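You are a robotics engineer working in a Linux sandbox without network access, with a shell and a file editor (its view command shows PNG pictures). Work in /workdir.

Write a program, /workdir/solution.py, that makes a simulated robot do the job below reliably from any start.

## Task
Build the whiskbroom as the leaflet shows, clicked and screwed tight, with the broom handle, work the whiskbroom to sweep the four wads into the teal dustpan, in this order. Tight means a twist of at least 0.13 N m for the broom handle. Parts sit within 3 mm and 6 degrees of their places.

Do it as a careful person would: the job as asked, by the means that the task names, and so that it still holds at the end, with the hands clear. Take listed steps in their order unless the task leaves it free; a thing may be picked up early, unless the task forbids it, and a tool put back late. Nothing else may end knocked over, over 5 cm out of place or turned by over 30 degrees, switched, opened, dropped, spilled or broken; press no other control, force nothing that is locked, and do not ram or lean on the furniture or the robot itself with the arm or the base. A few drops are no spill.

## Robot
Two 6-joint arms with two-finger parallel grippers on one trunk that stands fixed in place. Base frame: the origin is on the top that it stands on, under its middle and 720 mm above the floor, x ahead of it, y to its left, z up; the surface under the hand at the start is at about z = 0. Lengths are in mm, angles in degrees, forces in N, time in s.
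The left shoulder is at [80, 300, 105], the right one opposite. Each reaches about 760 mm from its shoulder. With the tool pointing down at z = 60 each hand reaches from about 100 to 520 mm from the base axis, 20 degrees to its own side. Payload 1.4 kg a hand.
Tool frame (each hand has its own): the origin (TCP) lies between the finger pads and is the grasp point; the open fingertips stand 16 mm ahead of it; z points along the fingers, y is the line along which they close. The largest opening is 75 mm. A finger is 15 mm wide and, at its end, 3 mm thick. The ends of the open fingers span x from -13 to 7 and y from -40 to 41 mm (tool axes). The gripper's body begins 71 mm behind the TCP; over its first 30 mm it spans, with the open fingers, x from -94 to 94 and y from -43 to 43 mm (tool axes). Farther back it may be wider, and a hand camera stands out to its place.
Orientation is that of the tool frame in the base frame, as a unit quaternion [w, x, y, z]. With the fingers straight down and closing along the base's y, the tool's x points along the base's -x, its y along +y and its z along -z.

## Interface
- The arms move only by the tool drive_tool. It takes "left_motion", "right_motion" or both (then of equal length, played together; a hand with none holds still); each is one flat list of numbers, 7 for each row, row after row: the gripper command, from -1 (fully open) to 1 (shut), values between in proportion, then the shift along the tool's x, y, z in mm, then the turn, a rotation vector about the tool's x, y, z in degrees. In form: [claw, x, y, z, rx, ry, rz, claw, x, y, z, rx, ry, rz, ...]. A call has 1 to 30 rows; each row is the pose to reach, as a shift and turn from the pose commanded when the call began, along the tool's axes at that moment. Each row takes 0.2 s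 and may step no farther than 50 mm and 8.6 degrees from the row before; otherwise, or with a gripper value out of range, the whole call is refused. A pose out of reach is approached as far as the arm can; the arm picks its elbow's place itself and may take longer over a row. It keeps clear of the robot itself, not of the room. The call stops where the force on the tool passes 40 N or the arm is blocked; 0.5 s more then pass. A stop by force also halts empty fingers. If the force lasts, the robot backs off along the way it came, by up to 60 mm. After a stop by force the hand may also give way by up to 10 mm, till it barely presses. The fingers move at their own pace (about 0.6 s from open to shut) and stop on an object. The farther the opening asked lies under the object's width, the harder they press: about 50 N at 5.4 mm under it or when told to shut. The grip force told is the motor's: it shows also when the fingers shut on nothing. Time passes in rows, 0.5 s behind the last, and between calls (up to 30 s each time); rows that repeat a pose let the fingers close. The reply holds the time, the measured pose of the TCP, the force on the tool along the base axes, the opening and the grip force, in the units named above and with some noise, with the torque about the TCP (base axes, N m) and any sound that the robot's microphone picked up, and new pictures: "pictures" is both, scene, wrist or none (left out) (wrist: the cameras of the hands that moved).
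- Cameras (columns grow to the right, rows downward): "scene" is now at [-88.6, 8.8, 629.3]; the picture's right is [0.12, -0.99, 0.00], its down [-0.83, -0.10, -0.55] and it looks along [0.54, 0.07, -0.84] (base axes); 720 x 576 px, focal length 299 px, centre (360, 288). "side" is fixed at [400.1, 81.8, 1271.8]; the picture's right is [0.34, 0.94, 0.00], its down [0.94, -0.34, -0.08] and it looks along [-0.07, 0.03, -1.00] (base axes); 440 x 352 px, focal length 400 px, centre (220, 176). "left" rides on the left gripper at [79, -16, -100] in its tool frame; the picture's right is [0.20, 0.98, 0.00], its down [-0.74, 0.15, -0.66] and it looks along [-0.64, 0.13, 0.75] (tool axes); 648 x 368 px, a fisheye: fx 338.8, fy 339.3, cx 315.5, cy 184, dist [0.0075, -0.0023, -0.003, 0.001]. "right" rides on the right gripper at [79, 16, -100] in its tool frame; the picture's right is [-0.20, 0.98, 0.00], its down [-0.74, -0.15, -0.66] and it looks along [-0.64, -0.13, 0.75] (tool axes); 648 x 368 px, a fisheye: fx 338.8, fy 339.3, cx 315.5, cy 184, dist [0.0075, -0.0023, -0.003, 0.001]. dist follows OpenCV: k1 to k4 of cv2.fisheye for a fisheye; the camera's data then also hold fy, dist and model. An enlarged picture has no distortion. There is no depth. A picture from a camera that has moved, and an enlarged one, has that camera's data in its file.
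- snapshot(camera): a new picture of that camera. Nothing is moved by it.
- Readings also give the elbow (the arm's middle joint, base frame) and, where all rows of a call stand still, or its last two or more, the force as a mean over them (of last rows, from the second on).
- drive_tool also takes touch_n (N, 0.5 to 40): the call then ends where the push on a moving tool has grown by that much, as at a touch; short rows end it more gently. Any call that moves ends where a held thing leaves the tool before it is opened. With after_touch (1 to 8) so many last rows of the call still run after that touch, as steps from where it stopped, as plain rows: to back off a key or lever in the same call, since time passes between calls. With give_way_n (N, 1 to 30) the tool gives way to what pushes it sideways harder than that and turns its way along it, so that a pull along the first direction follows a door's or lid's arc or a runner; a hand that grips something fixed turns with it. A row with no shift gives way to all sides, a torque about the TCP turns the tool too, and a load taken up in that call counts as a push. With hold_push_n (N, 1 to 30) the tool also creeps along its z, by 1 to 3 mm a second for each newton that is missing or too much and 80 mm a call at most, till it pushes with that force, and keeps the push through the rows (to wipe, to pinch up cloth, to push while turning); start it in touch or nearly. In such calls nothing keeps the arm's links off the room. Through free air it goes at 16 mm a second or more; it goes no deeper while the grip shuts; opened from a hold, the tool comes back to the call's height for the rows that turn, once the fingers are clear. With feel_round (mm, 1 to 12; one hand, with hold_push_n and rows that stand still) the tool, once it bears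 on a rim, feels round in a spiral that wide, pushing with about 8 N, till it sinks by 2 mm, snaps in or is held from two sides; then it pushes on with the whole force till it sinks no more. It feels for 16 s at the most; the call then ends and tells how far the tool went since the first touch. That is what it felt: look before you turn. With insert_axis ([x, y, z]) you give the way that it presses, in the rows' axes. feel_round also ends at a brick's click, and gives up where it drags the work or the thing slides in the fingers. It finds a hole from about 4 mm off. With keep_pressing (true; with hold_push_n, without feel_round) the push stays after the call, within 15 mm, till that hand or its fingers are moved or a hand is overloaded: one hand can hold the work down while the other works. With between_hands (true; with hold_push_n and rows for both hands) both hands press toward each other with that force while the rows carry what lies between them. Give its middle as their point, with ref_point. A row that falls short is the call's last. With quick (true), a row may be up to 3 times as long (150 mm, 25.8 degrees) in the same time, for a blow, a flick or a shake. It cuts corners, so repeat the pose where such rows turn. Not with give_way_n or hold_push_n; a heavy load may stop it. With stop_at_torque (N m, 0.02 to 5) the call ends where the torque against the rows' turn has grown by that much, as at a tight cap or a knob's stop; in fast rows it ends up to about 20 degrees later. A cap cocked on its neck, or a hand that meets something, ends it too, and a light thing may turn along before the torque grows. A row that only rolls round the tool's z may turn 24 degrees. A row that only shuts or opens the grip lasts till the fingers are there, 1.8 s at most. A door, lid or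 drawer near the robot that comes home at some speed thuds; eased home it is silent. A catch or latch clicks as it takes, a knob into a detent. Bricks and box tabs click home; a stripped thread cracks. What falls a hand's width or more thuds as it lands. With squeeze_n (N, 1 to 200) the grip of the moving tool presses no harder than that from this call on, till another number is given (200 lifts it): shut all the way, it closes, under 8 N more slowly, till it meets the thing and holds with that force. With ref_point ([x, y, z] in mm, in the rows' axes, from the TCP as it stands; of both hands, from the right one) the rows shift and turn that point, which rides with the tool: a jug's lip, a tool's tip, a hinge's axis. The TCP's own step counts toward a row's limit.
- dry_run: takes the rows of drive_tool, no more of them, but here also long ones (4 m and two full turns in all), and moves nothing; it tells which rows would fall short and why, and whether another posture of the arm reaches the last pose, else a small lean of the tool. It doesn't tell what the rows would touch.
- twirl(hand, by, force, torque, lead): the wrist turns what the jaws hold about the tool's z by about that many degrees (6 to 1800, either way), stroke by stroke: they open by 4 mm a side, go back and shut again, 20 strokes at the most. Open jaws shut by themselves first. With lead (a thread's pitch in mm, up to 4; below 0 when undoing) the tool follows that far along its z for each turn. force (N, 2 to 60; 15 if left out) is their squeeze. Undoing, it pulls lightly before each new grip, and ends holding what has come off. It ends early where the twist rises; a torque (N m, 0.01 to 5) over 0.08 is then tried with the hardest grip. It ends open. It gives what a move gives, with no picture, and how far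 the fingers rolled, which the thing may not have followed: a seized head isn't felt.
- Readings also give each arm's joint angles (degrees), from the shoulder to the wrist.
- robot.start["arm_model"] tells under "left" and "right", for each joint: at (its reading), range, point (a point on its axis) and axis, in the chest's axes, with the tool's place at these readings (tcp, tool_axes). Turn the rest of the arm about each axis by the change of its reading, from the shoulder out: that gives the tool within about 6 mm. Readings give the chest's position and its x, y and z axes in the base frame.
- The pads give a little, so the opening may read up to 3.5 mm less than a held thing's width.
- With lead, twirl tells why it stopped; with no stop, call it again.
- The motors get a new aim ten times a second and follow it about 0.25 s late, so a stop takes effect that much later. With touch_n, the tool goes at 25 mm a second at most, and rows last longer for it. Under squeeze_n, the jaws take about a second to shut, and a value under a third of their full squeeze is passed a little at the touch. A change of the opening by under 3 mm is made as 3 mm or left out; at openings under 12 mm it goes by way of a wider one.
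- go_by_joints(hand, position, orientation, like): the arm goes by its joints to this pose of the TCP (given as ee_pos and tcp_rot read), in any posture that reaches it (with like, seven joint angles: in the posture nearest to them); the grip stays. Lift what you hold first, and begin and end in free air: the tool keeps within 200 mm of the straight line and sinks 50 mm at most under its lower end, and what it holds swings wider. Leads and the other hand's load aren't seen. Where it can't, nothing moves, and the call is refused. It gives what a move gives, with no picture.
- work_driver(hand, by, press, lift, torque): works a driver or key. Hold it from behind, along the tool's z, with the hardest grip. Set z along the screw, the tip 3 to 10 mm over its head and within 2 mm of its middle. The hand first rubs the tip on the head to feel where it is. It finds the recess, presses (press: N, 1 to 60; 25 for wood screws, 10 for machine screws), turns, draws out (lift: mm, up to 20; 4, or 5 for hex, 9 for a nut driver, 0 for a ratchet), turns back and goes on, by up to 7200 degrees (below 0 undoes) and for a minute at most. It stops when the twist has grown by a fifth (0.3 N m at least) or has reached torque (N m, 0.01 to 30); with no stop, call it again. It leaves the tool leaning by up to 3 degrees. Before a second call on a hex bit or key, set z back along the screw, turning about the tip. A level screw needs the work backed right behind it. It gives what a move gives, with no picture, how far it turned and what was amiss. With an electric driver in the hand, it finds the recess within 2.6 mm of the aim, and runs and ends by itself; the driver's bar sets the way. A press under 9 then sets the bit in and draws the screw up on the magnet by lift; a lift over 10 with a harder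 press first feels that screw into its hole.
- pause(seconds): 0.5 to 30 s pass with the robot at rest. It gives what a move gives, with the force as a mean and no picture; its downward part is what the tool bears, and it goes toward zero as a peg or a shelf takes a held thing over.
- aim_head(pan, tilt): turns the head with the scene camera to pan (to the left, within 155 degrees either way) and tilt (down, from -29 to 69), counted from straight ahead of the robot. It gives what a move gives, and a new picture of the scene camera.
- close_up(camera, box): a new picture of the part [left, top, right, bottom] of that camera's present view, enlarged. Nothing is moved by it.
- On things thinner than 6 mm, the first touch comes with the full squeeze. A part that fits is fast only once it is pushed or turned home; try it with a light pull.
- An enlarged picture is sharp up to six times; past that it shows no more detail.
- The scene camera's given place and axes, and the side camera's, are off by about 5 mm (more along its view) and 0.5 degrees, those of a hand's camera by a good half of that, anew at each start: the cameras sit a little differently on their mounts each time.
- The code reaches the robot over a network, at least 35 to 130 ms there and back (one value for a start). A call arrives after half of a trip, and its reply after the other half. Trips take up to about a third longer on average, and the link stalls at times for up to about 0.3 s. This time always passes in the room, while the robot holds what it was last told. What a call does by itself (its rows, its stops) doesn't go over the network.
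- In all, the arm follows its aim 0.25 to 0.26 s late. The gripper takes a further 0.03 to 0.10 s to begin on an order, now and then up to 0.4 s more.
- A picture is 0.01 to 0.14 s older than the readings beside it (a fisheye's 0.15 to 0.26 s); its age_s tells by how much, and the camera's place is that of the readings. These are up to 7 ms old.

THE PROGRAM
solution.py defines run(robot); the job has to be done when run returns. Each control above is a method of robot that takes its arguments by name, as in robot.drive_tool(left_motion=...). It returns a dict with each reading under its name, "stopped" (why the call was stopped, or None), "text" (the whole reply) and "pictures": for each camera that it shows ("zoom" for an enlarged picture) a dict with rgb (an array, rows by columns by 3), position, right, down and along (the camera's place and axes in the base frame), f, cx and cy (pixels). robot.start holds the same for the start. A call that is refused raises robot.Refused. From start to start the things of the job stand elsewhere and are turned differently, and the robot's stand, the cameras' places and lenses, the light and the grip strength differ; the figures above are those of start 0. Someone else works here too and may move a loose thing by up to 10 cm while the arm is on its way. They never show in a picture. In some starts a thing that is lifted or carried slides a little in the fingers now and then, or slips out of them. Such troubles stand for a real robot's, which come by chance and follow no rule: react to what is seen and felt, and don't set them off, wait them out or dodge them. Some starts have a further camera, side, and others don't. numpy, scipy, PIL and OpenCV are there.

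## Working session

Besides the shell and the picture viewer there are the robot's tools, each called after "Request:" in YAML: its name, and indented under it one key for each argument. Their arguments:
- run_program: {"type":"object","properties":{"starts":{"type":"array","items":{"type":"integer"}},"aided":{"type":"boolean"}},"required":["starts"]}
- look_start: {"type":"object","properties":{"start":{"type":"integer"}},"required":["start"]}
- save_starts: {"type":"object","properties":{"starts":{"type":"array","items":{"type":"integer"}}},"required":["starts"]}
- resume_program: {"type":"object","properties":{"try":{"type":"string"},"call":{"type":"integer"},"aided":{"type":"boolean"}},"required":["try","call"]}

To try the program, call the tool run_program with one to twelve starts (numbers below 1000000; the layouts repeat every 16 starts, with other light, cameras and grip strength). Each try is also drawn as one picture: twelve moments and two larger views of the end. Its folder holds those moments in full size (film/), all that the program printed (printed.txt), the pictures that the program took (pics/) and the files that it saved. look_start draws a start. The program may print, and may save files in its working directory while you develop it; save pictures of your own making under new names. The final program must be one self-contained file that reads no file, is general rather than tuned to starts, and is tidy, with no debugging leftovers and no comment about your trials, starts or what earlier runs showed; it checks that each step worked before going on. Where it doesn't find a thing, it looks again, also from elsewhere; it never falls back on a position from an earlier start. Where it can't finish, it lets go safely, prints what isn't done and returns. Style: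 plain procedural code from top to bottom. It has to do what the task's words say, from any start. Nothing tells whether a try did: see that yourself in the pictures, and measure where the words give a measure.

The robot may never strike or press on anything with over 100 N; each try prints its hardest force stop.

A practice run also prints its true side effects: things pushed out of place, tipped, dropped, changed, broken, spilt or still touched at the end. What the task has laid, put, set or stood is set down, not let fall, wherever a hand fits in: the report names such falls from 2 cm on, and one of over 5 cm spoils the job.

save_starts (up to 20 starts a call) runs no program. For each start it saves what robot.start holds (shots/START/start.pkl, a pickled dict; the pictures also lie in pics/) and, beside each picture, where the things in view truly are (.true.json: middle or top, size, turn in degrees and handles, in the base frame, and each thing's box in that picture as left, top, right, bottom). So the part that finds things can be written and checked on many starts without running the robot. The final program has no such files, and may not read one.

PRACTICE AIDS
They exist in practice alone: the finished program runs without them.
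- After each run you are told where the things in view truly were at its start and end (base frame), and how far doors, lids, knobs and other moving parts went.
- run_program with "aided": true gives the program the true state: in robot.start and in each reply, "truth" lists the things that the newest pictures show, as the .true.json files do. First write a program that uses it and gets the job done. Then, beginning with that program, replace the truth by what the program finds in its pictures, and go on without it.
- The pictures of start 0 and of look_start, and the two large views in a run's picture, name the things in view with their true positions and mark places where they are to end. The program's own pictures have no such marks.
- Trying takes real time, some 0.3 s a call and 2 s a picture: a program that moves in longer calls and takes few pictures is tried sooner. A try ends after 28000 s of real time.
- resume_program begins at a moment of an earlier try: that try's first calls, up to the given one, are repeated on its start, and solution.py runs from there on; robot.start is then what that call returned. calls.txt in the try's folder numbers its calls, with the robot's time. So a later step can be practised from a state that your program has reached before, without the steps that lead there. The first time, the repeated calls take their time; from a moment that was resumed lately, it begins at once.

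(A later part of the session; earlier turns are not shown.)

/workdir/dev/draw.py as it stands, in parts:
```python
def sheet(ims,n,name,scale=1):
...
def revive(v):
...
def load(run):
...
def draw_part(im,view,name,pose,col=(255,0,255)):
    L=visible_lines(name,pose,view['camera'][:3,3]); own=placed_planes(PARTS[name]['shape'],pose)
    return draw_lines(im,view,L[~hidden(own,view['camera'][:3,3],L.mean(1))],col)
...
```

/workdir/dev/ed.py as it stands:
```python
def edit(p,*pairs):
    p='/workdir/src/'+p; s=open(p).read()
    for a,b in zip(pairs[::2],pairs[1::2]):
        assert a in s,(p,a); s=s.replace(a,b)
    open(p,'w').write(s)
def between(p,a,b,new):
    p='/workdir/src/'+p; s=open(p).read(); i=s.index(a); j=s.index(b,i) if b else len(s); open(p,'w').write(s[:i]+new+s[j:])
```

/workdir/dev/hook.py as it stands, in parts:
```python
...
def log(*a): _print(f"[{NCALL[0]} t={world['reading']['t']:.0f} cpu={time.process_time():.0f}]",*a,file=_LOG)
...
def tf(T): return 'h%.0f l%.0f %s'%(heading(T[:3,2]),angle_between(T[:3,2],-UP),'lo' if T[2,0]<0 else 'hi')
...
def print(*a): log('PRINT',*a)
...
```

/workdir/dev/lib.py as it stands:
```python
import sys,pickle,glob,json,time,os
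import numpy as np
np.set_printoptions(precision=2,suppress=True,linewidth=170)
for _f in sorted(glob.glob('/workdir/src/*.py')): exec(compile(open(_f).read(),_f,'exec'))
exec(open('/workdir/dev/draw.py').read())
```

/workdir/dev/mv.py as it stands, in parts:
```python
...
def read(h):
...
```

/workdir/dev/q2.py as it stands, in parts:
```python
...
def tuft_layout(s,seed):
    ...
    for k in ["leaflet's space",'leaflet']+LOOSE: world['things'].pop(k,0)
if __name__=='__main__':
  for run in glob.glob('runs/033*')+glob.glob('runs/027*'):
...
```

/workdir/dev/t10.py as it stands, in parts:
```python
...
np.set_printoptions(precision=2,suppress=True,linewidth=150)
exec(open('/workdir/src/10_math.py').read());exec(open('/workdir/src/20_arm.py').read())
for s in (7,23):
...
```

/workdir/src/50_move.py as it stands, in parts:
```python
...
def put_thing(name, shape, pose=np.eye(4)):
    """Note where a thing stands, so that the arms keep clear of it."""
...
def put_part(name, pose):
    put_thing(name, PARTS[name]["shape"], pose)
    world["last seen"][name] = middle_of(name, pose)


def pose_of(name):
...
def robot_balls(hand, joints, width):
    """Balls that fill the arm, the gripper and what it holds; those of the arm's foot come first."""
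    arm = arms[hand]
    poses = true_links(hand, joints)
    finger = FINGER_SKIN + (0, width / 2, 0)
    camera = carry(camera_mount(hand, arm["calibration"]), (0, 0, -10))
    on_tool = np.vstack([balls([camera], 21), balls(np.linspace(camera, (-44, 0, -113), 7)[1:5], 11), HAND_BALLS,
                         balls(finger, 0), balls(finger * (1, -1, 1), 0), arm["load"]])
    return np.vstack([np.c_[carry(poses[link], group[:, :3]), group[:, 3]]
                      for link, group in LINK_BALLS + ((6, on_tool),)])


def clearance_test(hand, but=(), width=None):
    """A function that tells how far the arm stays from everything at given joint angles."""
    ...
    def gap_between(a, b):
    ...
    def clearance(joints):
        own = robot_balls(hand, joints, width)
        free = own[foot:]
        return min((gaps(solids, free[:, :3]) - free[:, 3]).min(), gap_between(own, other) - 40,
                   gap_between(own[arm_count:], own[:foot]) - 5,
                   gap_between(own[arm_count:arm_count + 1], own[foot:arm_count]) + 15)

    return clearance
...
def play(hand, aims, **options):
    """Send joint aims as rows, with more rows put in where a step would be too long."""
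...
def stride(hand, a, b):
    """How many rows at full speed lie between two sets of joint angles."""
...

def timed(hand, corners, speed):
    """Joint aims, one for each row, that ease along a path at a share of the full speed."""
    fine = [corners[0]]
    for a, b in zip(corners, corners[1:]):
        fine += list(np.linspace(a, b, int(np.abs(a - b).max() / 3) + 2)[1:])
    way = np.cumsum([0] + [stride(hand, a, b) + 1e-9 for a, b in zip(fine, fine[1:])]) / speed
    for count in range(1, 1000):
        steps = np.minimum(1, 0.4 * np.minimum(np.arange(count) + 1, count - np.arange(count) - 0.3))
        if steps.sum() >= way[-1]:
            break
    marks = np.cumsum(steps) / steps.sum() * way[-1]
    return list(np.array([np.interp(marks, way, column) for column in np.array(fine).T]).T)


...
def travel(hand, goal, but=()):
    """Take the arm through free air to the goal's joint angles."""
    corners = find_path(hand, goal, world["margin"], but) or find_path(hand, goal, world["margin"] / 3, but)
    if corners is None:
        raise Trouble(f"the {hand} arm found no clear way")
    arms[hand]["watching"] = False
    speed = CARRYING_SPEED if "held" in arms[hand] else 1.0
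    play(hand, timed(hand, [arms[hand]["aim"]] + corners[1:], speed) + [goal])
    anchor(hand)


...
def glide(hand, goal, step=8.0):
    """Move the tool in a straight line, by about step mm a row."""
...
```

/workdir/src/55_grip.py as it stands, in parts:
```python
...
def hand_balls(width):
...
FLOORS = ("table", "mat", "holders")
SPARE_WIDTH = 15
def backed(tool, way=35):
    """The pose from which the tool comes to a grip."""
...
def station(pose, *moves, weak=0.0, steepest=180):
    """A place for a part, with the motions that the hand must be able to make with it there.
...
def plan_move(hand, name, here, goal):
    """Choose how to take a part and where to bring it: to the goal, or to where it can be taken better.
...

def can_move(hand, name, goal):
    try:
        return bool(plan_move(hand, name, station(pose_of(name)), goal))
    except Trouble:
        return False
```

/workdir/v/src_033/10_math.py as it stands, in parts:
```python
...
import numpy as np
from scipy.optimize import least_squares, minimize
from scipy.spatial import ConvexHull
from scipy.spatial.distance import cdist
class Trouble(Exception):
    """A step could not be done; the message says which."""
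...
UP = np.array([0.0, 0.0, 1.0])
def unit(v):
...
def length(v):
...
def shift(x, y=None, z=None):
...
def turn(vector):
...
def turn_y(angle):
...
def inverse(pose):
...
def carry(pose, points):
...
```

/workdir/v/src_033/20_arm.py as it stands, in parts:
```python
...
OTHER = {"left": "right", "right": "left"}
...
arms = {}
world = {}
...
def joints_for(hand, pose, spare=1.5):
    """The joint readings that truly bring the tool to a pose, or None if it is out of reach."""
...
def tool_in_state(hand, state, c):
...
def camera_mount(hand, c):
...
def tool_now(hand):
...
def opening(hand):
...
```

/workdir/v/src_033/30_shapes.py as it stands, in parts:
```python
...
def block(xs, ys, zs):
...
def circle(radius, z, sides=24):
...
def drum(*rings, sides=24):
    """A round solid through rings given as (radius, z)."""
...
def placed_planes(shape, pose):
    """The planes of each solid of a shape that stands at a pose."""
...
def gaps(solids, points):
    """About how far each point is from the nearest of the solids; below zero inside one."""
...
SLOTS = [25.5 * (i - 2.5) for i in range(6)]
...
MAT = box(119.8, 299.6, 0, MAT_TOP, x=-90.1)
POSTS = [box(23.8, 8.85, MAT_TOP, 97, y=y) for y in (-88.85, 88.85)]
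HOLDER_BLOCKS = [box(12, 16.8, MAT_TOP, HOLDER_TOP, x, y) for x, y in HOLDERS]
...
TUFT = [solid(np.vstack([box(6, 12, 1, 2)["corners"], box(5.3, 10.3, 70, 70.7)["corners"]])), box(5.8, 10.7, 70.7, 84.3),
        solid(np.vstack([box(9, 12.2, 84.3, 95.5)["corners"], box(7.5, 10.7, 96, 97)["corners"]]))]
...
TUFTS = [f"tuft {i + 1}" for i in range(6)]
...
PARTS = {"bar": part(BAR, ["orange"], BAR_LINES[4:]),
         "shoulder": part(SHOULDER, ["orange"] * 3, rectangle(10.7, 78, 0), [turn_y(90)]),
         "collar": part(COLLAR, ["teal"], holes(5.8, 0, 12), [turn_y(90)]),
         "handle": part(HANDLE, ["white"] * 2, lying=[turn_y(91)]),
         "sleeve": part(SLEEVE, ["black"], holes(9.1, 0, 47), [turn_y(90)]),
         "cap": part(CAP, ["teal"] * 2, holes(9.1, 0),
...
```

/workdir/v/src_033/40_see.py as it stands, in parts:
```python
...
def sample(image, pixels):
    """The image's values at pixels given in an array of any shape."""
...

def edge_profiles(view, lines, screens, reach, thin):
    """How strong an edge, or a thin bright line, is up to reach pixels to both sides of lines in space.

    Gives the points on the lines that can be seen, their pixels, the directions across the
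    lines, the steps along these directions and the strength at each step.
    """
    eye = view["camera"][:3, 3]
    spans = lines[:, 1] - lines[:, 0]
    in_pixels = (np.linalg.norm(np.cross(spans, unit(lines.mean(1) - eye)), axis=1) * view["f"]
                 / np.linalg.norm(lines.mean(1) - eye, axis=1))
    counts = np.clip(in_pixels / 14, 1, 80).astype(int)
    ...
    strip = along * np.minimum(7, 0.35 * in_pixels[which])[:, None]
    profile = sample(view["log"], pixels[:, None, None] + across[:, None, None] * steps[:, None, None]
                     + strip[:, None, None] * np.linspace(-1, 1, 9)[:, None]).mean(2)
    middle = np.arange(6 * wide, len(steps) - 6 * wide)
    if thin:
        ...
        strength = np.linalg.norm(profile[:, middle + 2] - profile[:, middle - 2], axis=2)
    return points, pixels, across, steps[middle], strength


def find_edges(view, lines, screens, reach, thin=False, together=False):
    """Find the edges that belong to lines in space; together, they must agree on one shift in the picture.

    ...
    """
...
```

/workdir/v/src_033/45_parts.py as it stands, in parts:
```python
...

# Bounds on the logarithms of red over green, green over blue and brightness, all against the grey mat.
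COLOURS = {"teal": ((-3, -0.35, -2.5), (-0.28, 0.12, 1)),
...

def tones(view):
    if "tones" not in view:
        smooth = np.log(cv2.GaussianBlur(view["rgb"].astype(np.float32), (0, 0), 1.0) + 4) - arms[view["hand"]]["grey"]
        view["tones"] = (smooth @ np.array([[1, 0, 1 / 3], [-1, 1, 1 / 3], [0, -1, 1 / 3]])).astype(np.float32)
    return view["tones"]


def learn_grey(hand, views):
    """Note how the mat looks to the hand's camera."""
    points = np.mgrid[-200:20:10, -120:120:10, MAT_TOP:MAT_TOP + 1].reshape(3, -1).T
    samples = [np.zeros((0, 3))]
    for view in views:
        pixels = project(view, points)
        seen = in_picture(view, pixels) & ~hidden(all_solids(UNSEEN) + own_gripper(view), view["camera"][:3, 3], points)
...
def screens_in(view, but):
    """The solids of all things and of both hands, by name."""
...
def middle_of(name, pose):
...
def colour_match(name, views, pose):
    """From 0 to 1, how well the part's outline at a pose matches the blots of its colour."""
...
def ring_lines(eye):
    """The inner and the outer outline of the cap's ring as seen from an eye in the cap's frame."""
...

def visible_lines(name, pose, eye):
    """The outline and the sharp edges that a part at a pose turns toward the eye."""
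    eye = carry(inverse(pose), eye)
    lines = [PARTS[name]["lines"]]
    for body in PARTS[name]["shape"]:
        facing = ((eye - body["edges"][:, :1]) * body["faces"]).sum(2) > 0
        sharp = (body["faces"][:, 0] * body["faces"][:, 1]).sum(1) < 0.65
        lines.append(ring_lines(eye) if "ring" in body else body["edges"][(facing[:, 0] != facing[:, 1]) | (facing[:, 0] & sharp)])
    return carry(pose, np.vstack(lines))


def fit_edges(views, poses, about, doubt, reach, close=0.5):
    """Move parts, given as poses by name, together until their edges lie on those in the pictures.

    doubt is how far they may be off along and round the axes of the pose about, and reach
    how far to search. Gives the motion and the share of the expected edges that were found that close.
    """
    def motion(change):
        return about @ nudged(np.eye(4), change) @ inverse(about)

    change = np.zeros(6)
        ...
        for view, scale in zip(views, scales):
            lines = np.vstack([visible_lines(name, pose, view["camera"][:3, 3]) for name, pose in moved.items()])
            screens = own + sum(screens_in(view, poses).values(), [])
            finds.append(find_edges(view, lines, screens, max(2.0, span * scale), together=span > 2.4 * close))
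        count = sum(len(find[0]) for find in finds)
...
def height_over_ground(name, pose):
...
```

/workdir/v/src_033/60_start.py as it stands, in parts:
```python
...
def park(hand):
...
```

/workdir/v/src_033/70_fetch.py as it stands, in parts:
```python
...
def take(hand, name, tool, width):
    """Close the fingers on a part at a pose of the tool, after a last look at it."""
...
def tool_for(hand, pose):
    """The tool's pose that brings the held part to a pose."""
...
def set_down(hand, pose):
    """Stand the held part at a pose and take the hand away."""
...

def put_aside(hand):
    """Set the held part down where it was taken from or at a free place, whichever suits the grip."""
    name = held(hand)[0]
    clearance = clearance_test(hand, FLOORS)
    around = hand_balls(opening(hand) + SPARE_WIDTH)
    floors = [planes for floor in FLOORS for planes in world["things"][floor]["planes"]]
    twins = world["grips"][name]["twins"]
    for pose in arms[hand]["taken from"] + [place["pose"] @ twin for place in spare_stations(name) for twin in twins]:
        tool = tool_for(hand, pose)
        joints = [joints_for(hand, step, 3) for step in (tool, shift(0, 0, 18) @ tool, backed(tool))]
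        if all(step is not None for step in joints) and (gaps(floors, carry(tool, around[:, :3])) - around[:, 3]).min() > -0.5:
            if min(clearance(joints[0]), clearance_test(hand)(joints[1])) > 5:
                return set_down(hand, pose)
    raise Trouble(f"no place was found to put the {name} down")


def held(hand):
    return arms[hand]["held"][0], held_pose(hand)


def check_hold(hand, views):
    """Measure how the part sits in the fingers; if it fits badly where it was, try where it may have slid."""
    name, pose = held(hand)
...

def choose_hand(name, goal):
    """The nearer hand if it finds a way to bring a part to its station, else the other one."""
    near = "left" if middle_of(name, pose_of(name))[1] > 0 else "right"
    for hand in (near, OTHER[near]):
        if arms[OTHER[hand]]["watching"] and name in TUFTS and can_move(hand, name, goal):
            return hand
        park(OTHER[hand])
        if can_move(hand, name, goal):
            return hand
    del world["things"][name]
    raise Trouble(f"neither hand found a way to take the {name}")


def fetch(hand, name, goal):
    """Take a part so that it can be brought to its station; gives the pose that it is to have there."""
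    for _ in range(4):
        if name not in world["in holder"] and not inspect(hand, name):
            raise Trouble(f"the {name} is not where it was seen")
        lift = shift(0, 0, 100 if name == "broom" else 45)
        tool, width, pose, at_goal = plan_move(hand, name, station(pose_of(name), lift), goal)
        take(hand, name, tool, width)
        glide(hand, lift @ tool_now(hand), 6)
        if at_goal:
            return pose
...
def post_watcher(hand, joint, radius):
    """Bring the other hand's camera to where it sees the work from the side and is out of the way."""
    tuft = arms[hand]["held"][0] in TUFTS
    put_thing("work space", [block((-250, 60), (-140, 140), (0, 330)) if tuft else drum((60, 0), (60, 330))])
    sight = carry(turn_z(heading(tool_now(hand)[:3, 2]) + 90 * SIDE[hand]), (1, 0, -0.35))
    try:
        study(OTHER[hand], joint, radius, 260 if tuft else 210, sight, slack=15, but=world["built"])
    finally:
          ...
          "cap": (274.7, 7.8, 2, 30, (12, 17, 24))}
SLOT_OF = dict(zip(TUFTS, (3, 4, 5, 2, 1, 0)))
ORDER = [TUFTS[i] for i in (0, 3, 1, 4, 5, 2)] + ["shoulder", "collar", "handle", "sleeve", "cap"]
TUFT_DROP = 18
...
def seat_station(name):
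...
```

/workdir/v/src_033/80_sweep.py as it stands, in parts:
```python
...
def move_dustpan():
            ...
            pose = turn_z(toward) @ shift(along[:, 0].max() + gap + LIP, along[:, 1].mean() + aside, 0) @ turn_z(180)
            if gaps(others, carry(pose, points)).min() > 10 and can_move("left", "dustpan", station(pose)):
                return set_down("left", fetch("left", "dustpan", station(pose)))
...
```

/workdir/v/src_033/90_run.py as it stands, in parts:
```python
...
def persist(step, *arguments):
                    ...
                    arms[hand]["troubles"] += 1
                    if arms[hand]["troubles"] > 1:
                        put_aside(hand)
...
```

```bash
cd /workdir; cat > /tmp/e.py <<'EOF'
exec(open('/workdir/dev/ed.py').read())
edit('50_move.py','''    camera = carry(camera_mount(hand, arm["calibration"]), (0, 0, -10))
''','''    camera = carry(arm["mount"], (0, 0, -10))
''','''                   gap_between(own[arm_count:], own[:foot]) - 5,
                   gap_between(own[arm_count:arm_count + 1], own[foot:arm_count]) + 15)
''','''                   gap_between(camera, own[:foot]), gap_between(own[arm_count + 1:], own[:foot]) - 10,
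                   gap_between(camera, own[foot:arm_count]) + 15)
''','''        free = own[foot:]
''','''        free, camera = own[foot:], own[arm_count:arm_count + 1]
''')
EOF
python /tmp/e.py; cat > dev/q3.py <<'EOF'
exec(open('dev/q2.py').read().split("if __name__")[0])
spare_stations=lambda name:[station(shift(0,0,900))]
SLOT_OF = dict(zip(TUFTS, (2,1,0,3,4,5))); ORDER=TUFTS
for s in eval(sys.argv[1]):
  for seed in (1,2):
    tuft_layout(s,seed+10*s*(seed>0)); out=[]
    for name in ORDER[:6]:
        for hand in ('left','right') if name in TUFTS[:3] else ('left',):
            try:
                tool,w,pose,at,c=plan_move(hand,name,station(pose_of(name),shift(0,0,45)),seat_station(name)); out.append(f"{name[-1]}{hand[0]} {tf(tool)} {c:.0f}")
            except Trouble as e: out.append(f'{name[-1]}{hand[0]} ---')
        put_part(name,shift(0,SLOTS[SLOT_OF[name]],16.7))
    print(s,seed,'|'.join(out),flush=True)
EOF
(timeout 550 python dev/q3.py 0,2,12,1,6,10 > /tmp/a.txt &  timeout 550 python dev/q3.py 8,13,11,4,14,3,5 > /tmp/b.txt; wait); cat /tmp/a.txt /tmp/b.txt
```

```text
0 1 1l h0 l42 lo 5|1r h90 l48 lo 4|2l h0 l33 lo 10|2r h90 l51 lo 5|3l ---|3r h90 l60 lo 6|4l h0 l39 lo 5|5l h0 l39 lo 5|6l h0 l36 lo 5
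0 2 1l h0 l42 lo 5|1r h90 l48 lo 5|2l h0 l36 lo 12|2r h90 l51 lo 5|3l ---|3r h90 l60 lo 6|4l h0 l42 lo 6|5l h0 l39 lo 5|6l h0 l39 lo 5
2 1 1l h0 l36 lo 5|1r h90 l45 lo 4|2l h0 l30 lo 8|2r h90 l48 lo 5|3l ---|3r h90 l57 lo 6|4l h0 l33 lo 5|5l h0 l30 lo 5|6l h0 l30 lo 5
2 2 1l h0 l39 lo 5|1r h90 l45 lo 4|2l h0 l33 lo 10|2r h90 l48 lo 5|3l ---|3r h90 l57 lo 5|4l h0 l36 lo 6|5l h0 l36 lo 5|6l h0 l36 lo 5
12 1 1l h0 l39 lo 5|1r h90 l45 lo 4|2l ---|2r h90 l48 lo 4|3l ---|3r h90 l57 lo 5|4l h0 l39 lo 5|5l h0 l36 lo 5|6l h0 l36 lo 5
12 2 1l h0 l36 lo 5|1r h90 l45 lo 4|2l h0 l30 lo 9|2r h90 l48 lo 4|3l ---|3r h90 l57 lo 5|4l h0 l33 lo 5|5l h0 l33 lo 5|6l h0 l30 lo 5
1 1 1l h0 l42 lo 5|1r h90 l51 lo 5|2l h0 l36 lo 8|2r h90 l54 lo 5|3l ---|3r h90 l57 lo 6|4l h0 l39 lo 6|5l h0 l36 lo 5|6l h0 l36 lo 5
1 2 1l h0 l39 lo 5|1r h90 l48 lo 5|2l h0 l36 lo 7|2r h90 l48 lo 5|3l ---|3r h90 l57 lo 6|4l h0 l36 lo 5|5l h0 l36 lo 5|6l h0 l33 lo 5
6 1 1l h0 l42 lo 5|1r h90 l45 lo 4|2l h0 l39 lo 7|2r h90 l48 lo 5|3l ---|3r h90 l57 lo 6|4l h0 l39 lo 6|5l h0 l39 lo 6|6l h0 l39 lo 5
6 2 1l h0 l42 lo 5|1r h90 l48 lo 5|2l h0 l39 lo 7|2r h90 l51 lo 5|3l ---|3r h90 l57 lo 6|4l h0 l39 lo 6|5l h0 l36 lo 5|6l h0 l36 lo 5
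10 1 1l h0 l39 lo 4|1r h90 l51 lo 5|2l h0 l33 lo 7|2r h90 l54 lo 5|3l ---|3r h90 l60 lo 6|4l h0 l36 lo 5|5l h0 l36 lo 5|6l h0 l33 lo 5
10 2 1l h0 l42 lo 5|1r h90 l48 lo 5|2l h0 l36 lo 9|2r h90 l54 lo 5|3l ---|3r h90 l60 lo 6|4l h0 l39 lo 6|5l h0 l39 lo 5|6l h0 l36 lo 5
8 1 1l h0 l42 lo 4|1r h90 l60 lo 6|2l h0 l45 lo 6|2r h90 l60 lo 6|3l h0 l51 lo 6|3r h90 l63 lo 7|4l h0 l42 lo 5|5l h0 l39 lo 5|6l h0 l39 lo 5
8 2 1l h0 l42 lo 4|1r h90 l60 lo 6|2l h0 l45 lo 6|2r h90 l60 lo 6|3l h0 l51 lo 6|3r h90 l63 lo 7|4l h0 l42 lo 6|5l h0 l42 lo 5|6l h0 l39 lo 5
13 1 1l h0 l48 lo 5|1r h0 l51 lo 6|2l h0 l54 lo 7|2r h90 l60 lo 6|3l h0 l57 lo 7|3r h90 l60 lo 7|4l h0 l45 lo 6|5l h0 l42 lo 5|6l h0 l42 lo 5
13 2 1l h0 l48 lo 5|1r h90 l57 lo 6|2l h0 l54 lo 7|2r h90 l60 lo 6|3l h0 l57 lo 7|3r h90 l60 lo 6|4l h0 l45 lo 6|5l h0 l42 lo 5|6l h0 l42 lo 5
11 1 1l h0 l45 lo 5|1r h90 l54 lo 5|2l h0 l51 lo 6|2r h90 l54 lo 6|3l h0 l54 lo 6|3r h90 l57 lo 6|4l h0 l45 lo 6|5l h0 l42 lo 5|6l h0 l42 lo 5
11 2 1l h0 l45 lo 5|1r h90 l48 lo 5|2l h0 l51 lo 7|2r h90 l51 lo 5|3l h0 l54 lo 6|3r h90 l57 lo 6|4l h0 l42 lo 6|5l h0 l42 lo 5|6l h0 l39 lo 5
4 1 1l h0 l45 lo 5|1r h0 l51 lo 6|2l h-90 l48 lo 7|2r h90 l66 lo 7|3l ---|3r h90 l63 lo 8|4l h0 l42 lo 6|5l h0 l39 lo 6|6l h0 l39 lo 5
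4 2 1l h0 l45 lo 5|1r h0 l51 lo 5|2l h-90 l48 lo 7|2r h90 l66 lo 7|3l ---|3r h90 l63 lo 8|4l h0 l42 lo 6|5l h0 l39 lo 6|6l h0 l36 lo 5
14 1 1l h0 l45 lo 5|1r h0 l51 lo 6|2l h0 l48 lo 7|2r h90 l60 lo 6|3l ---|3r h90 l60 lo 7|4l h0 l45 lo 6|5l h0 l42 lo 6|6l h0 l39 lo 5
14 2 1l h0 l45 lo 5|1r h0 l51 lo 6|2l h0 l48 lo 7|2r h90 l60 lo 6|3l ---|3r h90 l60 lo 7|4l h0 l42 lo 6|5l h0 l39 lo 6|6l h0 l36 lo 5
3 1 1l h0 l42 lo 4|1r h90 l54 lo 5|2l h0 l45 lo 6|2r h90 l57 lo 6|3l h0 l39 lo 13|3r h90 l60 lo 7|4l h0 l42 lo 5|5l h0 l39 lo 5|6l h0 l39 lo 5
3 2 1l h0 l39 lo 4|1r h90 l54 lo 5|2l h0 l42 lo 6|2r h90 l57 lo 5|3l h0 l39 lo 12|3r h90 l60 lo 6|4l h0 l39 lo 5|5l h0 l36 lo 5|6l h0 l36 lo 5
5 1 1l h0 l39 lo 4|1r h90 l51 lo 5|2l h0 l39 lo 6|2r h90 l54 lo 5|3l ---|3r h90 l60 lo 6|4l h0 l36 lo 5|5l h0 l36 lo 5|6l h0 l33 lo 5
5 2 1l h0 l42 lo 5|1r h90 l51 lo 5|2l h0 l39 lo 6|2r h90 l54 lo 5|3l ---|3r h90 l60 lo 6|4l h0 l39 lo 6|5l h0 l36 lo 5|6l h0 l36 lo 5
```

```bash
cd /workdir; cat > /tmp/e.py <<'EOF'
exec(open('/workdir/dev/ed.py').read())
between('55_grip.py','def can_move(',None,'''def lifting_station(name):
    return station(pose_of(name), shift(0, 0, 100 if name == "broom" else 45))


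def effort(hand, name, goal):
    """What it would cost a hand to bring a part to its station; infinite if it cannot."""
    try:
        return plan_move(hand, name, lifting_station(name), goal)[-1]
    except Trouble:
        return np.inf


''')
edit('80_sweep.py','can_move("left", "dustpan", station(pose)):','effort("left", "dustpan", station(pose)) < np.inf:')
between('70_fetch.py','def choose_hand(','def fetch(','''def choose_hand(name, goal):
    """The nearer hand, unless the other one does better; a hand that watches the slots stays there if it can."""
    near = "left" if middle_of(name, pose_of(name))[1] > 0 else "right"
    far, easy = OTHER[near], 7.5 if name in TUFTS else 1000
    if name in TUFTS and arms[far]["watching"] and effort(near, name, goal) < easy:
        return near
    park(far)
    near_effort = effort(near, name, goal)
    if near_effort < easy:
        return near
    park(near)
    if effort(far, name, goal) < near_effort:
        return far
    if near_effort < np.inf:
        return near
    del world["things"][name]
    raise Trouble(f"neither hand found a way to take the {name}")


''')
edit('70_fetch.py','''        lift = shift(0, 0, 100 if name == "broom" else 45)
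        tool, width, pose, at_goal = plan_move(hand, name, station(pose_of(name), lift), goal)
        take(hand, name, tool, width)
        glide(hand, lift @ tool_now(hand), 6)
''','''        here = lifting_station(name)
        tool, width, pose, at_goal, _ = plan_move(hand, name, here, goal)
        take(hand, name, tool, width)
        glide(hand, here["moves"][0] @ tool_now(hand), 6)
''','''SLOT_OF = dict(zip(TUFTS, (3, 4, 5, 2, 1, 0)))
ORDER = [TUFTS[i] for i in (0, 3, 1, 4, 5, 2)] + [''','''SLOT_OF = dict(zip(TUFTS, (2, 1, 0, 3, 4, 5)))
ORDER = TUFTS + [''',
'''    tuft = arms[hand]["held"][0] in TUFTS
    put_thing("work space", [block((-250, 60), (-140, 140), (0, 330)) if tuft else drum((60, 0), (60, 330))])
''','''    staying = hand == "left" and arms[hand]["held"][0] in TUFTS
    put_thing("work space", [block((-250, 60), (-140, 140), (0, 330)) if staying else drum((60, 0), (60, 330))])
''','260 if tuft else 210','260 if staying else 210')
between('70_fetch.py','def put_aside(','def held(','''def put_aside(hand):
    """Set the held part down where it was taken from or at a free place, tipped up a little if the grip needs that."""
    name = held(hand)[0]
    near_floor, in_air = clearance_test(hand, FLOORS), clearance_test(hand)
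    around = hand_balls(opening(hand) + SPARE_WIDTH)
    floors = [planes for floor in FLOORS for planes in world["things"][floor]["planes"]]
    rests = [place["pose"] @ twin for place in spare_stations(name) for twin in world["grips"][name]["twins"]]
    for tip, pose in [(0, pose) for pose in arms[hand]["taken from"]] + [(tip, pose) for tip in (0, 12, 24, 36) for pose in rests]:
        if tip:
            axis = unit(np.cross(UP, tool_for(hand, pose)[:3, 2]))
            middle = shift(middle_of(name, pose))
            pose = middle @ turn(tip * axis) @ inverse(middle) @ pose
            pose = shift(0, 0, -height_over_ground(name, pose)) @ pose
        tool = tool_for(hand, pose)
        if (gaps(floors, carry(tool, around[:, :3])) - around[:, 3]).min() > -0.5:
            joints = [joints_for(hand, step, 3) for step in (tool, shift(0, 0, 18) @ tool, backed(tool))]
            if all(step is not None for step in joints) and min(near_floor(joints[0]), in_air(joints[1])) > 5:
                return set_down(hand, pose)
    raise Trouble(f"no place was found to put the {name} down")


''')
edit('90_run.py','if arms[hand]["troubles"] > 1:','if arms[hand]["troubles"] % 2 == 0:')
# speed by clearance
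edit('50_move.py','''def timed(hand, corners, speed):
    """Joint aims, one for each row, that ease along a path at a share of the full speed."""
''','''def timed(hand, corners, speed, clearance=None):
    """Joint aims, one for each row, that ease along a path at a share of the full speed.

    The wrist trails the other joints, so the arm slows down where it passes close to things.
    """
''','''    way = np.cumsum([0] + [stride(hand, a, b) + 1e-9 for a, b in zip(fine, fine[1:])]) / speed
''','''    rooms = np.array([clearance(joints) if clearance else np.inf for joints in fine])
    speeds = np.clip((minimum_filter1d(rooms, 3) - 5) / 32, 0.22, speed)
    way = np.cumsum([0] + [(stride(hand, a, b) + 1e-9) / share for a, b, share in zip(fine, fine[1:], speeds)])
''','''    play(hand, timed(hand, [arms[hand]["aim"]] + corners[1:], speed) + [goal])
''','''    play(hand, timed(hand, [arms[hand]["aim"]] + corners[1:], speed, clearance_test(hand, but)) + [goal])
''')
edit('10_math.py','from scipy.optimize import least_squares, minimize\n','from scipy.ndimage import minimum_filter1d\nfrom scipy.optimize import least_squares\n')
EOF
python /tmp/e.py; grep -n "minimize\|can_move\|travel(.*but\|plan_move(" src/*.py dev/e10.py; ./lg 033_start115 1000 170 | sed -n 22,62p
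```

```text
src/50_move.py:186:def travel(hand, goal, but=()):
src/55_grip.py:122:def plan_move(hand, name, here, goal):
src/55_grip.py:170:        return plan_move(hand, name, lifting_station(name), goal)[-1]
src/70_fetch.py:196:        tool, width, pose, at_goal, _ = plan_move(hand, name, here, goal)
src/70_fetch.py:392:        take(hand, name, *plan_move(hand, name, here, here)[:2])
[98 t=178] settle 2 [0.6 -0.4 0.5] [0.1 -0.1 0.1]
[99 t=179] take left tuft 4 [23.6, 75.0]
[104 t=188] check_hold [0.7 -0.3 -0.4 -0.3 0.1 1.2] at [1.6 -15.1 126.3] share 0.66 [0.74, 0.8]
[108 t=196] settle 3 [-0.4 0. -0.3] [-0.2 0.2 0.2]
[110 t=196] check_hold [-1. -0.2 0.4 -0. 0.2 0.1] at [-2.1 -13.2 116.7] share 0.62 [0.75, 0.81]
[114 t=205] settle 4 [-0.1 -0.5 3. ] [-0.1 -0. 0.1]
[116 t=205] check_hold [-2.2 -0.3 1. 0. -0.1 0.1] at [-2.1 -13.9 121.1] share 0.73 [0.61, 0.78]
[117 t=208] settle 1 [0.3 -0.1 0.8] [0. 0.1 -0.2]
[119 t=208] check_hold [0.1 0.1 -0.1 -0. 0.2 0.4] at [0.3 -12.3 117.4] share 0.55 [0.66, 0.77]
[122 t=211] check_hold [1.4 0.2 -0.8 0. -0. 0.2] at [1.3 -11.8 101.3] share 0.61 [0.66, 0.83]
[127 t=223] settle 4 [-0.5 1.3 -1. ] [0.2 0.2 0.2]
[129 t=223] check_hold [-0.9 -0.1 0.7 0.1 -0.3 0.3] at [-2.4 -12.2 115.3] share 0.72 [0.66, 0.88]
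[130 t=226] settle 1 [0.2 -0.1 -0.5] [-0.1 0. 0.2]
[132 t=226] check_hold [-0.5 -0.1 0.2 -0. 0.2 0.4] at [-0.3 -12.7 116.7] share 0.60 [0.65, 0.78]
[135 t=229] check_hold [-0.4 -0. -0.8 -0.1 1.2 0.2] at [0.1 -11.7 101.3] share 0.56 [0.7, 0.79]
[140 t=241] settle 4 [0.5 0.1 0. ] [0. 0. 0.1]
[142 t=241] check_hold [0.6 0.1 -0.5 -0.1 0.8 0.2] at [0.4 -12.3 114.3] share 0.53 [0.64, 0.84]
[145 t=244] check_hold [-1. -0.2 0.1 -0.3 -0.1 0.2] at [-0.3 -13.8 100.9] share 0.58 [0.8, 0.87]
[150 t=256] settle 4 [0.3 0.4 -0.3] [0.1 -0.2 -0.2]
[152 t=256] check_hold [11.2 0.5 -3.6 0.5 -0.9 0.2] at [10.7 -11.9 111.4] share 0.64 [0.72, 0.88]
[152 t=256] PRINT the tuft 4 did not go on
[154 t=260] get_clear left None
[155 t=261] get_clear right None
[163 t=269] check_hold [-2.9 -0.3 1.7 -0.2 -1. 0.5] at [1.5 -11.2 126.7] share 0.60 [0.74, 0.79]
[168 t=279] settle 4 [-1.3 -0.3 0.6] [-0. 0.2 -0.2]
[170 t=279] check_hold [0.9 0.1 -0.5 0.1 0.4 0.1] at [-0.7 -13.5 116.3] share 0.71 [0.62, 0.82]
[173 t=283] check_hold [0.9 0.1 -0.2 -0.1 -0.5 0.5] at [0.2 -12.8 98.6] share 0.59 [0.81, 0.8]
[178 t=295] settle 4 [0.2 -0.1 -0.7] [0.1 0.1 0. ]
[180 t=295] check_hold [-0.1 0.2 -0.1 0.2 0.1 -0.1] at [-0.4 -13.4 115. ] share 0.72 [0.66, 0.89]
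[183 t=298] check_hold [-0.3 -0.1 0.1 -0.1 -0.1 -0.2] at [0.3 -12.6 98.6] share 0.62 [0.72, 0.79]
[188 t=310] settle 4 [-0.1 -1.8 0.8] [-0.4 0. -0.1]
[190 t=310] check_hold [-0.1 0.1 -0.1 0.3 0.5 -0.5] at [-0.5 -14.8 116.8] share 0.63 [0.66, 0.77]
[194 t=320] settle 4 [0.3 0.3 -0.4] [-0.1 -0.2 0.1]
[196 t=320] check_hold [-1.1 0.1 -0.1 -0. 1.1 0.5] at [-0.8 -12.7 116.3] share 0.69 [0.69, 0.79]
[199 t=323] check_hold [1.1 -0.1 -0.4 -0.2 -0.5 -0. ] at [1. -11.7 98.7] share 0.57 [0.65, 0.77]
[202 t=330] settle 2 [0.3 0.2 -0.6] [-0. 0.1 -0.3]
[204 t=330] check_hold [0.3 0.1 -0.3 0. 0.4 0. ] at [-0.3 -12.9 114.6] share 0.67 [0.69, 0.86]
[207 t=334] check_hold [0.4 -0. 0.1 -0.2 -0.6 0.4] at [0.3 -12. 98. ] share 0.56 [0.68, 0.82]
[212 t=346] settle 4 [1.5 -1. -0.4] [-0.2 0.1 0.1]
[214 t=346] check_hold [-0.1 -0. 0.3 0.1 -0.5 -0.4] at [0.5 -14. 115.6] share 0.67 [0.82, 0.84]
[217 t=350] check_hold [-0.1 -0.2 0.4 -0.2 -0.6 0.6] at [0.9 -12.9 98.7] share 0.63 [0.7, 0.82]
```

```bash
cd /workdir; python - <<'EOF'
exec(open('dev/lib.py').read())
V=load('033_start115')
print([(v['n'],v['hand'][0]) for v in V if 'held' in v][:50])
EOF
```

```text
[(69, 'l'), (70, 'r'), (76, 'l'), (77, 'r'), (79, 'l'), (80, 'r'), (103, 'l'), (104, 'r'), (109, 'l'), (110, 'r'), (115, 'l'), (116, 'r'), (118, 'l'), (119, 'r'), (121, 'l'), (122, 'r'), (128, 'l'), (129, 'r'), (131, 'l'), (132, 'r'), (134, 'l'), (135, 'r'), (141, 'l'), (142, 'r'), (144, 'l'), (145, 'r'), (151, 'l'), (152, 'r'), (162, 'l'), (163, 'r'), (169, 'l'), (170, 'r'), (172, 'l'), (173, 'r'), (179, 'l'), (180, 'r'), (182, 'l'), (183, 'r'), (189, 'l'), (190, 'r'), (195, 'l'), (196, 'r'), (198, 'l'), (199, 'r'), (203, 'l'), (204, 'r'), (206, 'l'), (207, 'r'), (213, 'l'), (214, 'r')]
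```

```bash
cd /workdir; python dev/sz.py 033_start115 0,-12,150 70 141,142,144,145,195,196,198,199 330 4; python - <<'EOF'
import cv2; print(cv2.imread('/workdir/v/a.png').shape)
EOF
```

```text
(1320, 1320, 3)
```

View /workdir/v/a.png

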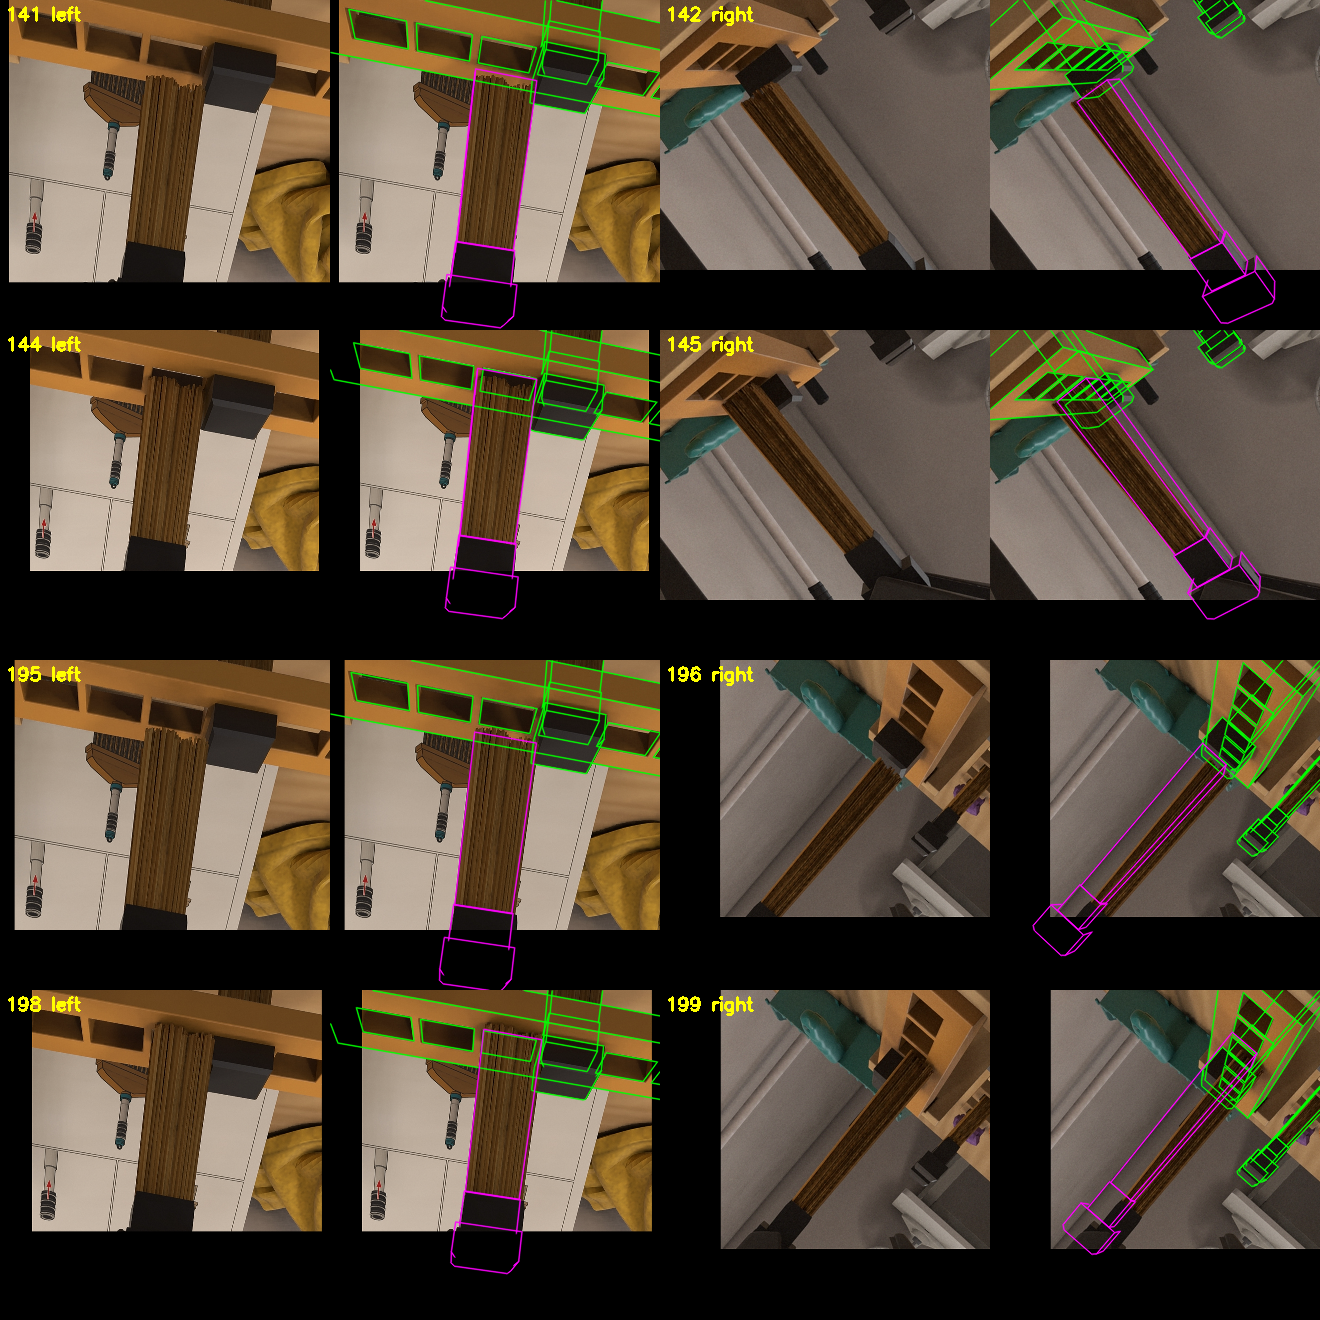

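```bash
cd /workdir; cat > /tmp/e.py <<'EOF'
exec(open('/workdir/dev/ed.py').read())
edit('40_see.py','''def edge_profiles(view, lines, screens, reach, thin):
    """How strong an edge, or a thin bright line, is up to reach pixels to both sides of lines in space.

    Gives''','''def tones(view):
    """The logarithms of red over green, green over blue and brightness, all against the grey mat."""
    if "tones" not in view:
        smooth = np.log(cv2.GaussianBlur(view["rgb"].astype(np.float32), (0, 0), 1.0) + 4) - arms[view["hand"]]["grey"]
        view["tones"] = (smooth @ np.array([[1, 0, 1 / 3], [-1, 1, 1 / 3], [0, -1, 1 / 3]])).astype(np.float32)
    return view["tones"]


def edge_profiles(view, lines, screens, reach, thin, bristly):
    """How strong an edge, or a thin bright line, is up to reach pixels to both sides of lines in space.

    Bristles are striped, so the lines that are marked as bristly go by the brown on their left.
    Gives''',
'''    profile = sample(view["log"], pixels[:, None, None] + across[:, None, None] * steps[:, None, None]
                     + strip[:, None, None] * np.linspace(-1, 1, 9)[:, None]).mean(2)
''','''    spots = (pixels[:, None, None] + across[:, None, None] * steps[:, None, None]
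             + strip[:, None, None] * np.linspace(-1, 1, 9)[:, None])
    profile = sample(view["log"], spots).mean(2)
''','''    return points, pixels, across, steps[middle], strength
''','''    if np.any(bristly):
        some = bristly[which]
        brown = sample(tones(view), spots[some])[..., :2].sum(3).clip(0.1, 0.85).mean(2)
        strength[some] = (0.25 * strength[some] + brown[:, middle + 2] - brown[:, middle - 2]).clip(0)
    return points, pixels, across, steps[middle], strength
''','thin=False, together=False):','thin=False, together=False, bristly=False):','screens, reach, thin)\n    rows','screens, reach, thin, bristly)\n    rows')
between('45_parts.py','def tones(view)','def learn_grey','')
edit('45_parts.py','# Bounds on the logarithms of red over green, green over blue and brightness, all against the grey mat.','# Bounds on the three tones of each colour.')
between('45_parts.py','def visible_lines(','def fit_edges(','''def visible_lines(name, pose, eye):
    """The outline and the sharp edges that a part at a pose turns toward the eye, and which of them bound bristles."""
    eye = carry(inverse(pose), eye)
    lines, bristly = [PARTS[name]["lines"]], [False]
    for body, colour in zip(PARTS[name]["shape"], PARTS[name]["colours"]):
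        edges = body["edges"]
        facing = ((eye - edges[:, :1]) * body["faces"]).sum(2) > 0
        sharp = (body["faces"][:, 0] * body["faces"][:, 1]).sum(1) < 0.65
        if colour == "brown":
            edges = edges[(facing[:, 0] != facing[:, 1]) & (np.abs(edges[:, 0, 2] - edges[:, 1, 2]) > 20)]
            leftward = np.cross(eye - edges[:, 0], edges[:, 1] - edges[:, 0])
            inside_left = (leftward * (body["corners"].mean(0) - edges[:, 0])).sum(1) > 0
            lines.append(np.where(inside_left[:, None, None], edges, edges[:, ::-1]))
        else:
            lines.append(ring_lines(eye) if "ring" in body else edges[(facing[:, 0] != facing[:, 1]) | (facing[:, 0] & sharp)])
        bristly.append(colour == "brown")
    return carry(pose, np.vstack(lines)), np.repeat(bristly, [len(some) for some in lines])


''')
edit('45_parts.py','''            lines = np.vstack([visible_lines(name, pose, view["camera"][:3, 3]) for name, pose in moved.items()])
''','''            lines, bristly = map(np.concatenate, zip(*(visible_lines(*part, view["camera"][:3, 3]) for part in moved.items())))
''','together=span > 2.4 * close))','together=span > 2.4 * close, bristly=bristly))')
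EOF
python /tmp/e.py; sed -i "s/L=visible_lines(name,pose,view\['camera'\]\[:3,3\]);/L=visible_lines(name,pose,view['camera'][:3,3])[0];/" dev/draw.py
cat > dev/q6.py <<'EOF'
exec(open('dev/lib.py').read())
def pairs(run):
    V=load(run); out=[]
    for a,b in zip(V,V[1:]):
        if 'held' in a and 'held' in b and b['n']==a['n']+1 and a['held'][0] in TUFTS: out.append((a,b))
    return out
def setup(a):
    world['things']={}; world['last seen']={}
    put_thing('mat',[MAT]); put_thing('posts',POSTS); put_thing('holders',HOLDER_BLOCKS)
    for n,p in a['things'].items():
        if n in PARTS: put_part(n,p)
    return tool_in_state(a['hand'],a['state'],a['calibration'])
if __name__=='__main__':
  r=np.random.default_rng(0)
  for run in sys.argv[1:]:
    for a,b in pairs(run):
        tool=setup(a); name,pose=a['held']; views=[revive(dict(a)),revive(dict(b))]; R=[]
        for k in range(4):
            start=tool@shift(*(r.normal(size=3)*(1.5,.3,1)))@turn_y(r.normal()*1.2)@inverse(tool)@pose if k else pose
            m,share=fit_edges(views,{name:start},tool,np.array([3,1,3,1,5,1.]),4); R.append(np.r_[(m@start)[:3,3],share,colour_match(name,views,m@start)])
        R=np.array(R); print(run[-3:],a['n'],name[-1],pose[:3,3].round(1),'new',R[0],'spread',np.ptp(R,axis=0)[:3].round(1),'own',round(colour_match(name,views[:1],pose),2),round(colour_match(name,views[1:],pose),2),flush=True)
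EOF
python dev/q6.py 033_start115
```

```text
115 69 1 [  1.1  12.3 126.8] new [  1.17  12.15 126.83   0.78   0.79] spread [0.3 0.1 0.9] own 0.81 0.69
115 76 1 [  1.1  12.9 115.5] new [ -0.12  12.78 115.92   0.66   0.8 ] spread [1.4 0.2 0. ] own 0.82 0.68
115 79 1 [ 0.5 12.8 94.5] new [ 0.65 12.82 94.99  0.58  0.81] spread [1.4 0.2 0.1] own 0.84 0.67
115 103 4 [  1.6 -15.1 126.3] new [  0.24 -15.33 126.26   0.58   0.81] spread [0.2 0.1 0.1] own 0.81 0.69
115 109 4 [ -2.1 -13.2 116.7] new [ -1.77 -13.2  116.57   0.68   0.77] spread [0.5 0.1 0.4] own 0.79 0.66
115 115 4 [ -2.1 -13.9 121.1] new [ -0.11 -13.63 120.5    0.74   0.76] spread [3.9 0.3 1.6] own 0.78 0.62
115 118 4 [  0.3 -12.3 117.4] new [  2.5  -12.16 116.65   0.63   0.77] spread [2.3 0.3 0.8] own 0.78 0.59
115 121 4 [  1.3 -11.8 101.3] new [  1.74 -11.82 101.42   0.64   0.75] spread [0.8 0.1 0.9] own 0.8 0.67
115 128 4 [ -2.4 -12.2 115.3] new [ -0.47 -12.13 114.63   0.67   0.76] spread [5.3 0.4 1.2] own 0.79 0.62
115 131 4 [ -0.3 -12.7 116.7] new [  1.76 -12.6  116.11   0.65   0.75] spread [4.  0.3 0.7] own 0.79 0.6
115 134 4 [  0.1 -11.7 101.3] new [  2.1  -11.72 101.43   0.65   0.77] spread [0.  0.  0.2] own 0.8 0.63
115 141 4 [  0.4 -12.3 114.3] new [  2.53 -12.23 113.84   0.54   0.78] spread [8.8 0.4 2.8] own 0.82 0.63
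115 144 4 [ -0.3 -13.8 100.9] new [ -0.19 -13.83 101.53   0.53   0.75] spread [2.2 0.1 0.1] own 0.8 0.62
115 151 4 [ 10.7 -11.9 111.4] new [ 10.95 -11.82 110.5    0.54   0.55] spread [8.6 1.  2.4] own 0.83 0.3
115 162 4 [  1.5 -11.2 126.7] new [ -4.67 -11.25 128.08   0.61   0.77] spread [2.2 0.1 0.6] own 0.82 0.39
115 169 4 [ -0.7 -13.5 116.3] new [ -0.52 -12.85 116.31   0.49   0.63] spread [7.  1.3 1.9] own 0.83 0.37
115 172 4 [  0.2 -12.8  98.6] new [  0.12 -12.94 100.23   0.5    0.58] spread [7.7 0.4 0.4] own 0.84 0.27
115 179 4 [ -0.4 -13.4 115. ] new [ -0.36 -13.57 115.22   0.64   0.58] spread [8.2 1.5 1.7] own 0.82 0.31
115 182 4 [  0.3 -12.6  98.6] new [  0.3  -12.82 100.23   0.51   0.59] spread [7.8 0.2 0.6] own 0.84 0.29
115 189 4 [ -0.5 -14.8 116.8] new [ -0.22 -13.63 117.09   0.67   0.61] spread [6.4 1.4 2.1] own 0.83 0.3
115 195 4 [ -0.8 -12.7 116.3] new [ -0.78 -11.57 116.44   0.55   0.62] spread [6.8 1.  0.4] own 0.83 0.37
115 198 4 [  1.  -11.7  98.7] new [  0.47 -11.97  98.65   0.56   0.57] spread [8.3 0.4 1.9] own 0.83 0.25
115 203 4 [ -0.3 -12.9 114.6] new [ -0.56 -13.02 114.55   0.72   0.57] spread [2.4 0.4 0.3] own 0.82 0.27
115 206 4 [  0.3 -12.   98. ] new [  0.17 -12.32 100.46   0.59   0.52] spread [12.9  0.3  1.9] own 0.83 0.21
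115 213 4 [  0.5 -14.  115.6] new [  0.57 -14.18 115.73   0.55   0.58] spread [13.8  0.6  4. ] own 0.83 0.27
115 216 4 [  0.9 -12.9  98.7] new [  0.29 -13.    99.26   0.48   0.59] spread [4.2 0.1 1.5] own 0.83 0.27
115 221 4 [  0.  -11.7 115.8] new [ -0.17 -11.97 115.88   0.59   0.59] spread [8.4 1.5 2.1] own 0.83 0.32
115 224 4 [  0.5 -11.5  98.3] new [  0.28 -11.82 100.13   0.57   0.54] spread [2.2 0.1 1.6] own 0.82 0.23
```

```bash
cd /workdir; cat > dev/q7.py <<'EOF'
exec(open('dev/q6.py').read().split("if __name__")[0])
ims=[]
for a,b in pairs(sys.argv[1]):
  if a['n'] in eval(sys.argv[2]):
    tool=setup(a); name,pose=a['held']; v=revive(dict(b))
    L,B=visible_lines(name,pose,v['camera'][:3,3]); own=placed_planes(TUFT,pose); scale=v['f']/length(tool[:3,3]-v['camera'][:3,3])
    pts,px,ac,n=find_edges(v,L,own+sum(screens_in(v,[name]).values(),[]),4*scale,together=True,bristly=B)
    print(scale,n,len(px),B.sum(),arms['right']['grey'])
    im=v['rgb'].copy(); draw_part(im,v,name,pose)
    for p in px: cv2.circle(im,tuple(p.round().astype(int)),2,(0,255,0),-1)
    ims+=[im,(tones(v)[...,:2].sum(2).clip(0,1.2)*200).astype('u1')]
sheet(ims,2,'a',0.8)
EOF
python dev/q7.py 033_start115 141,115
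```

```text
3.828083638331902 43 5 2 [4.52 4.47 4.42]
3.8368029191040445 51 15 2 [4.52 4.47 4.42]
```

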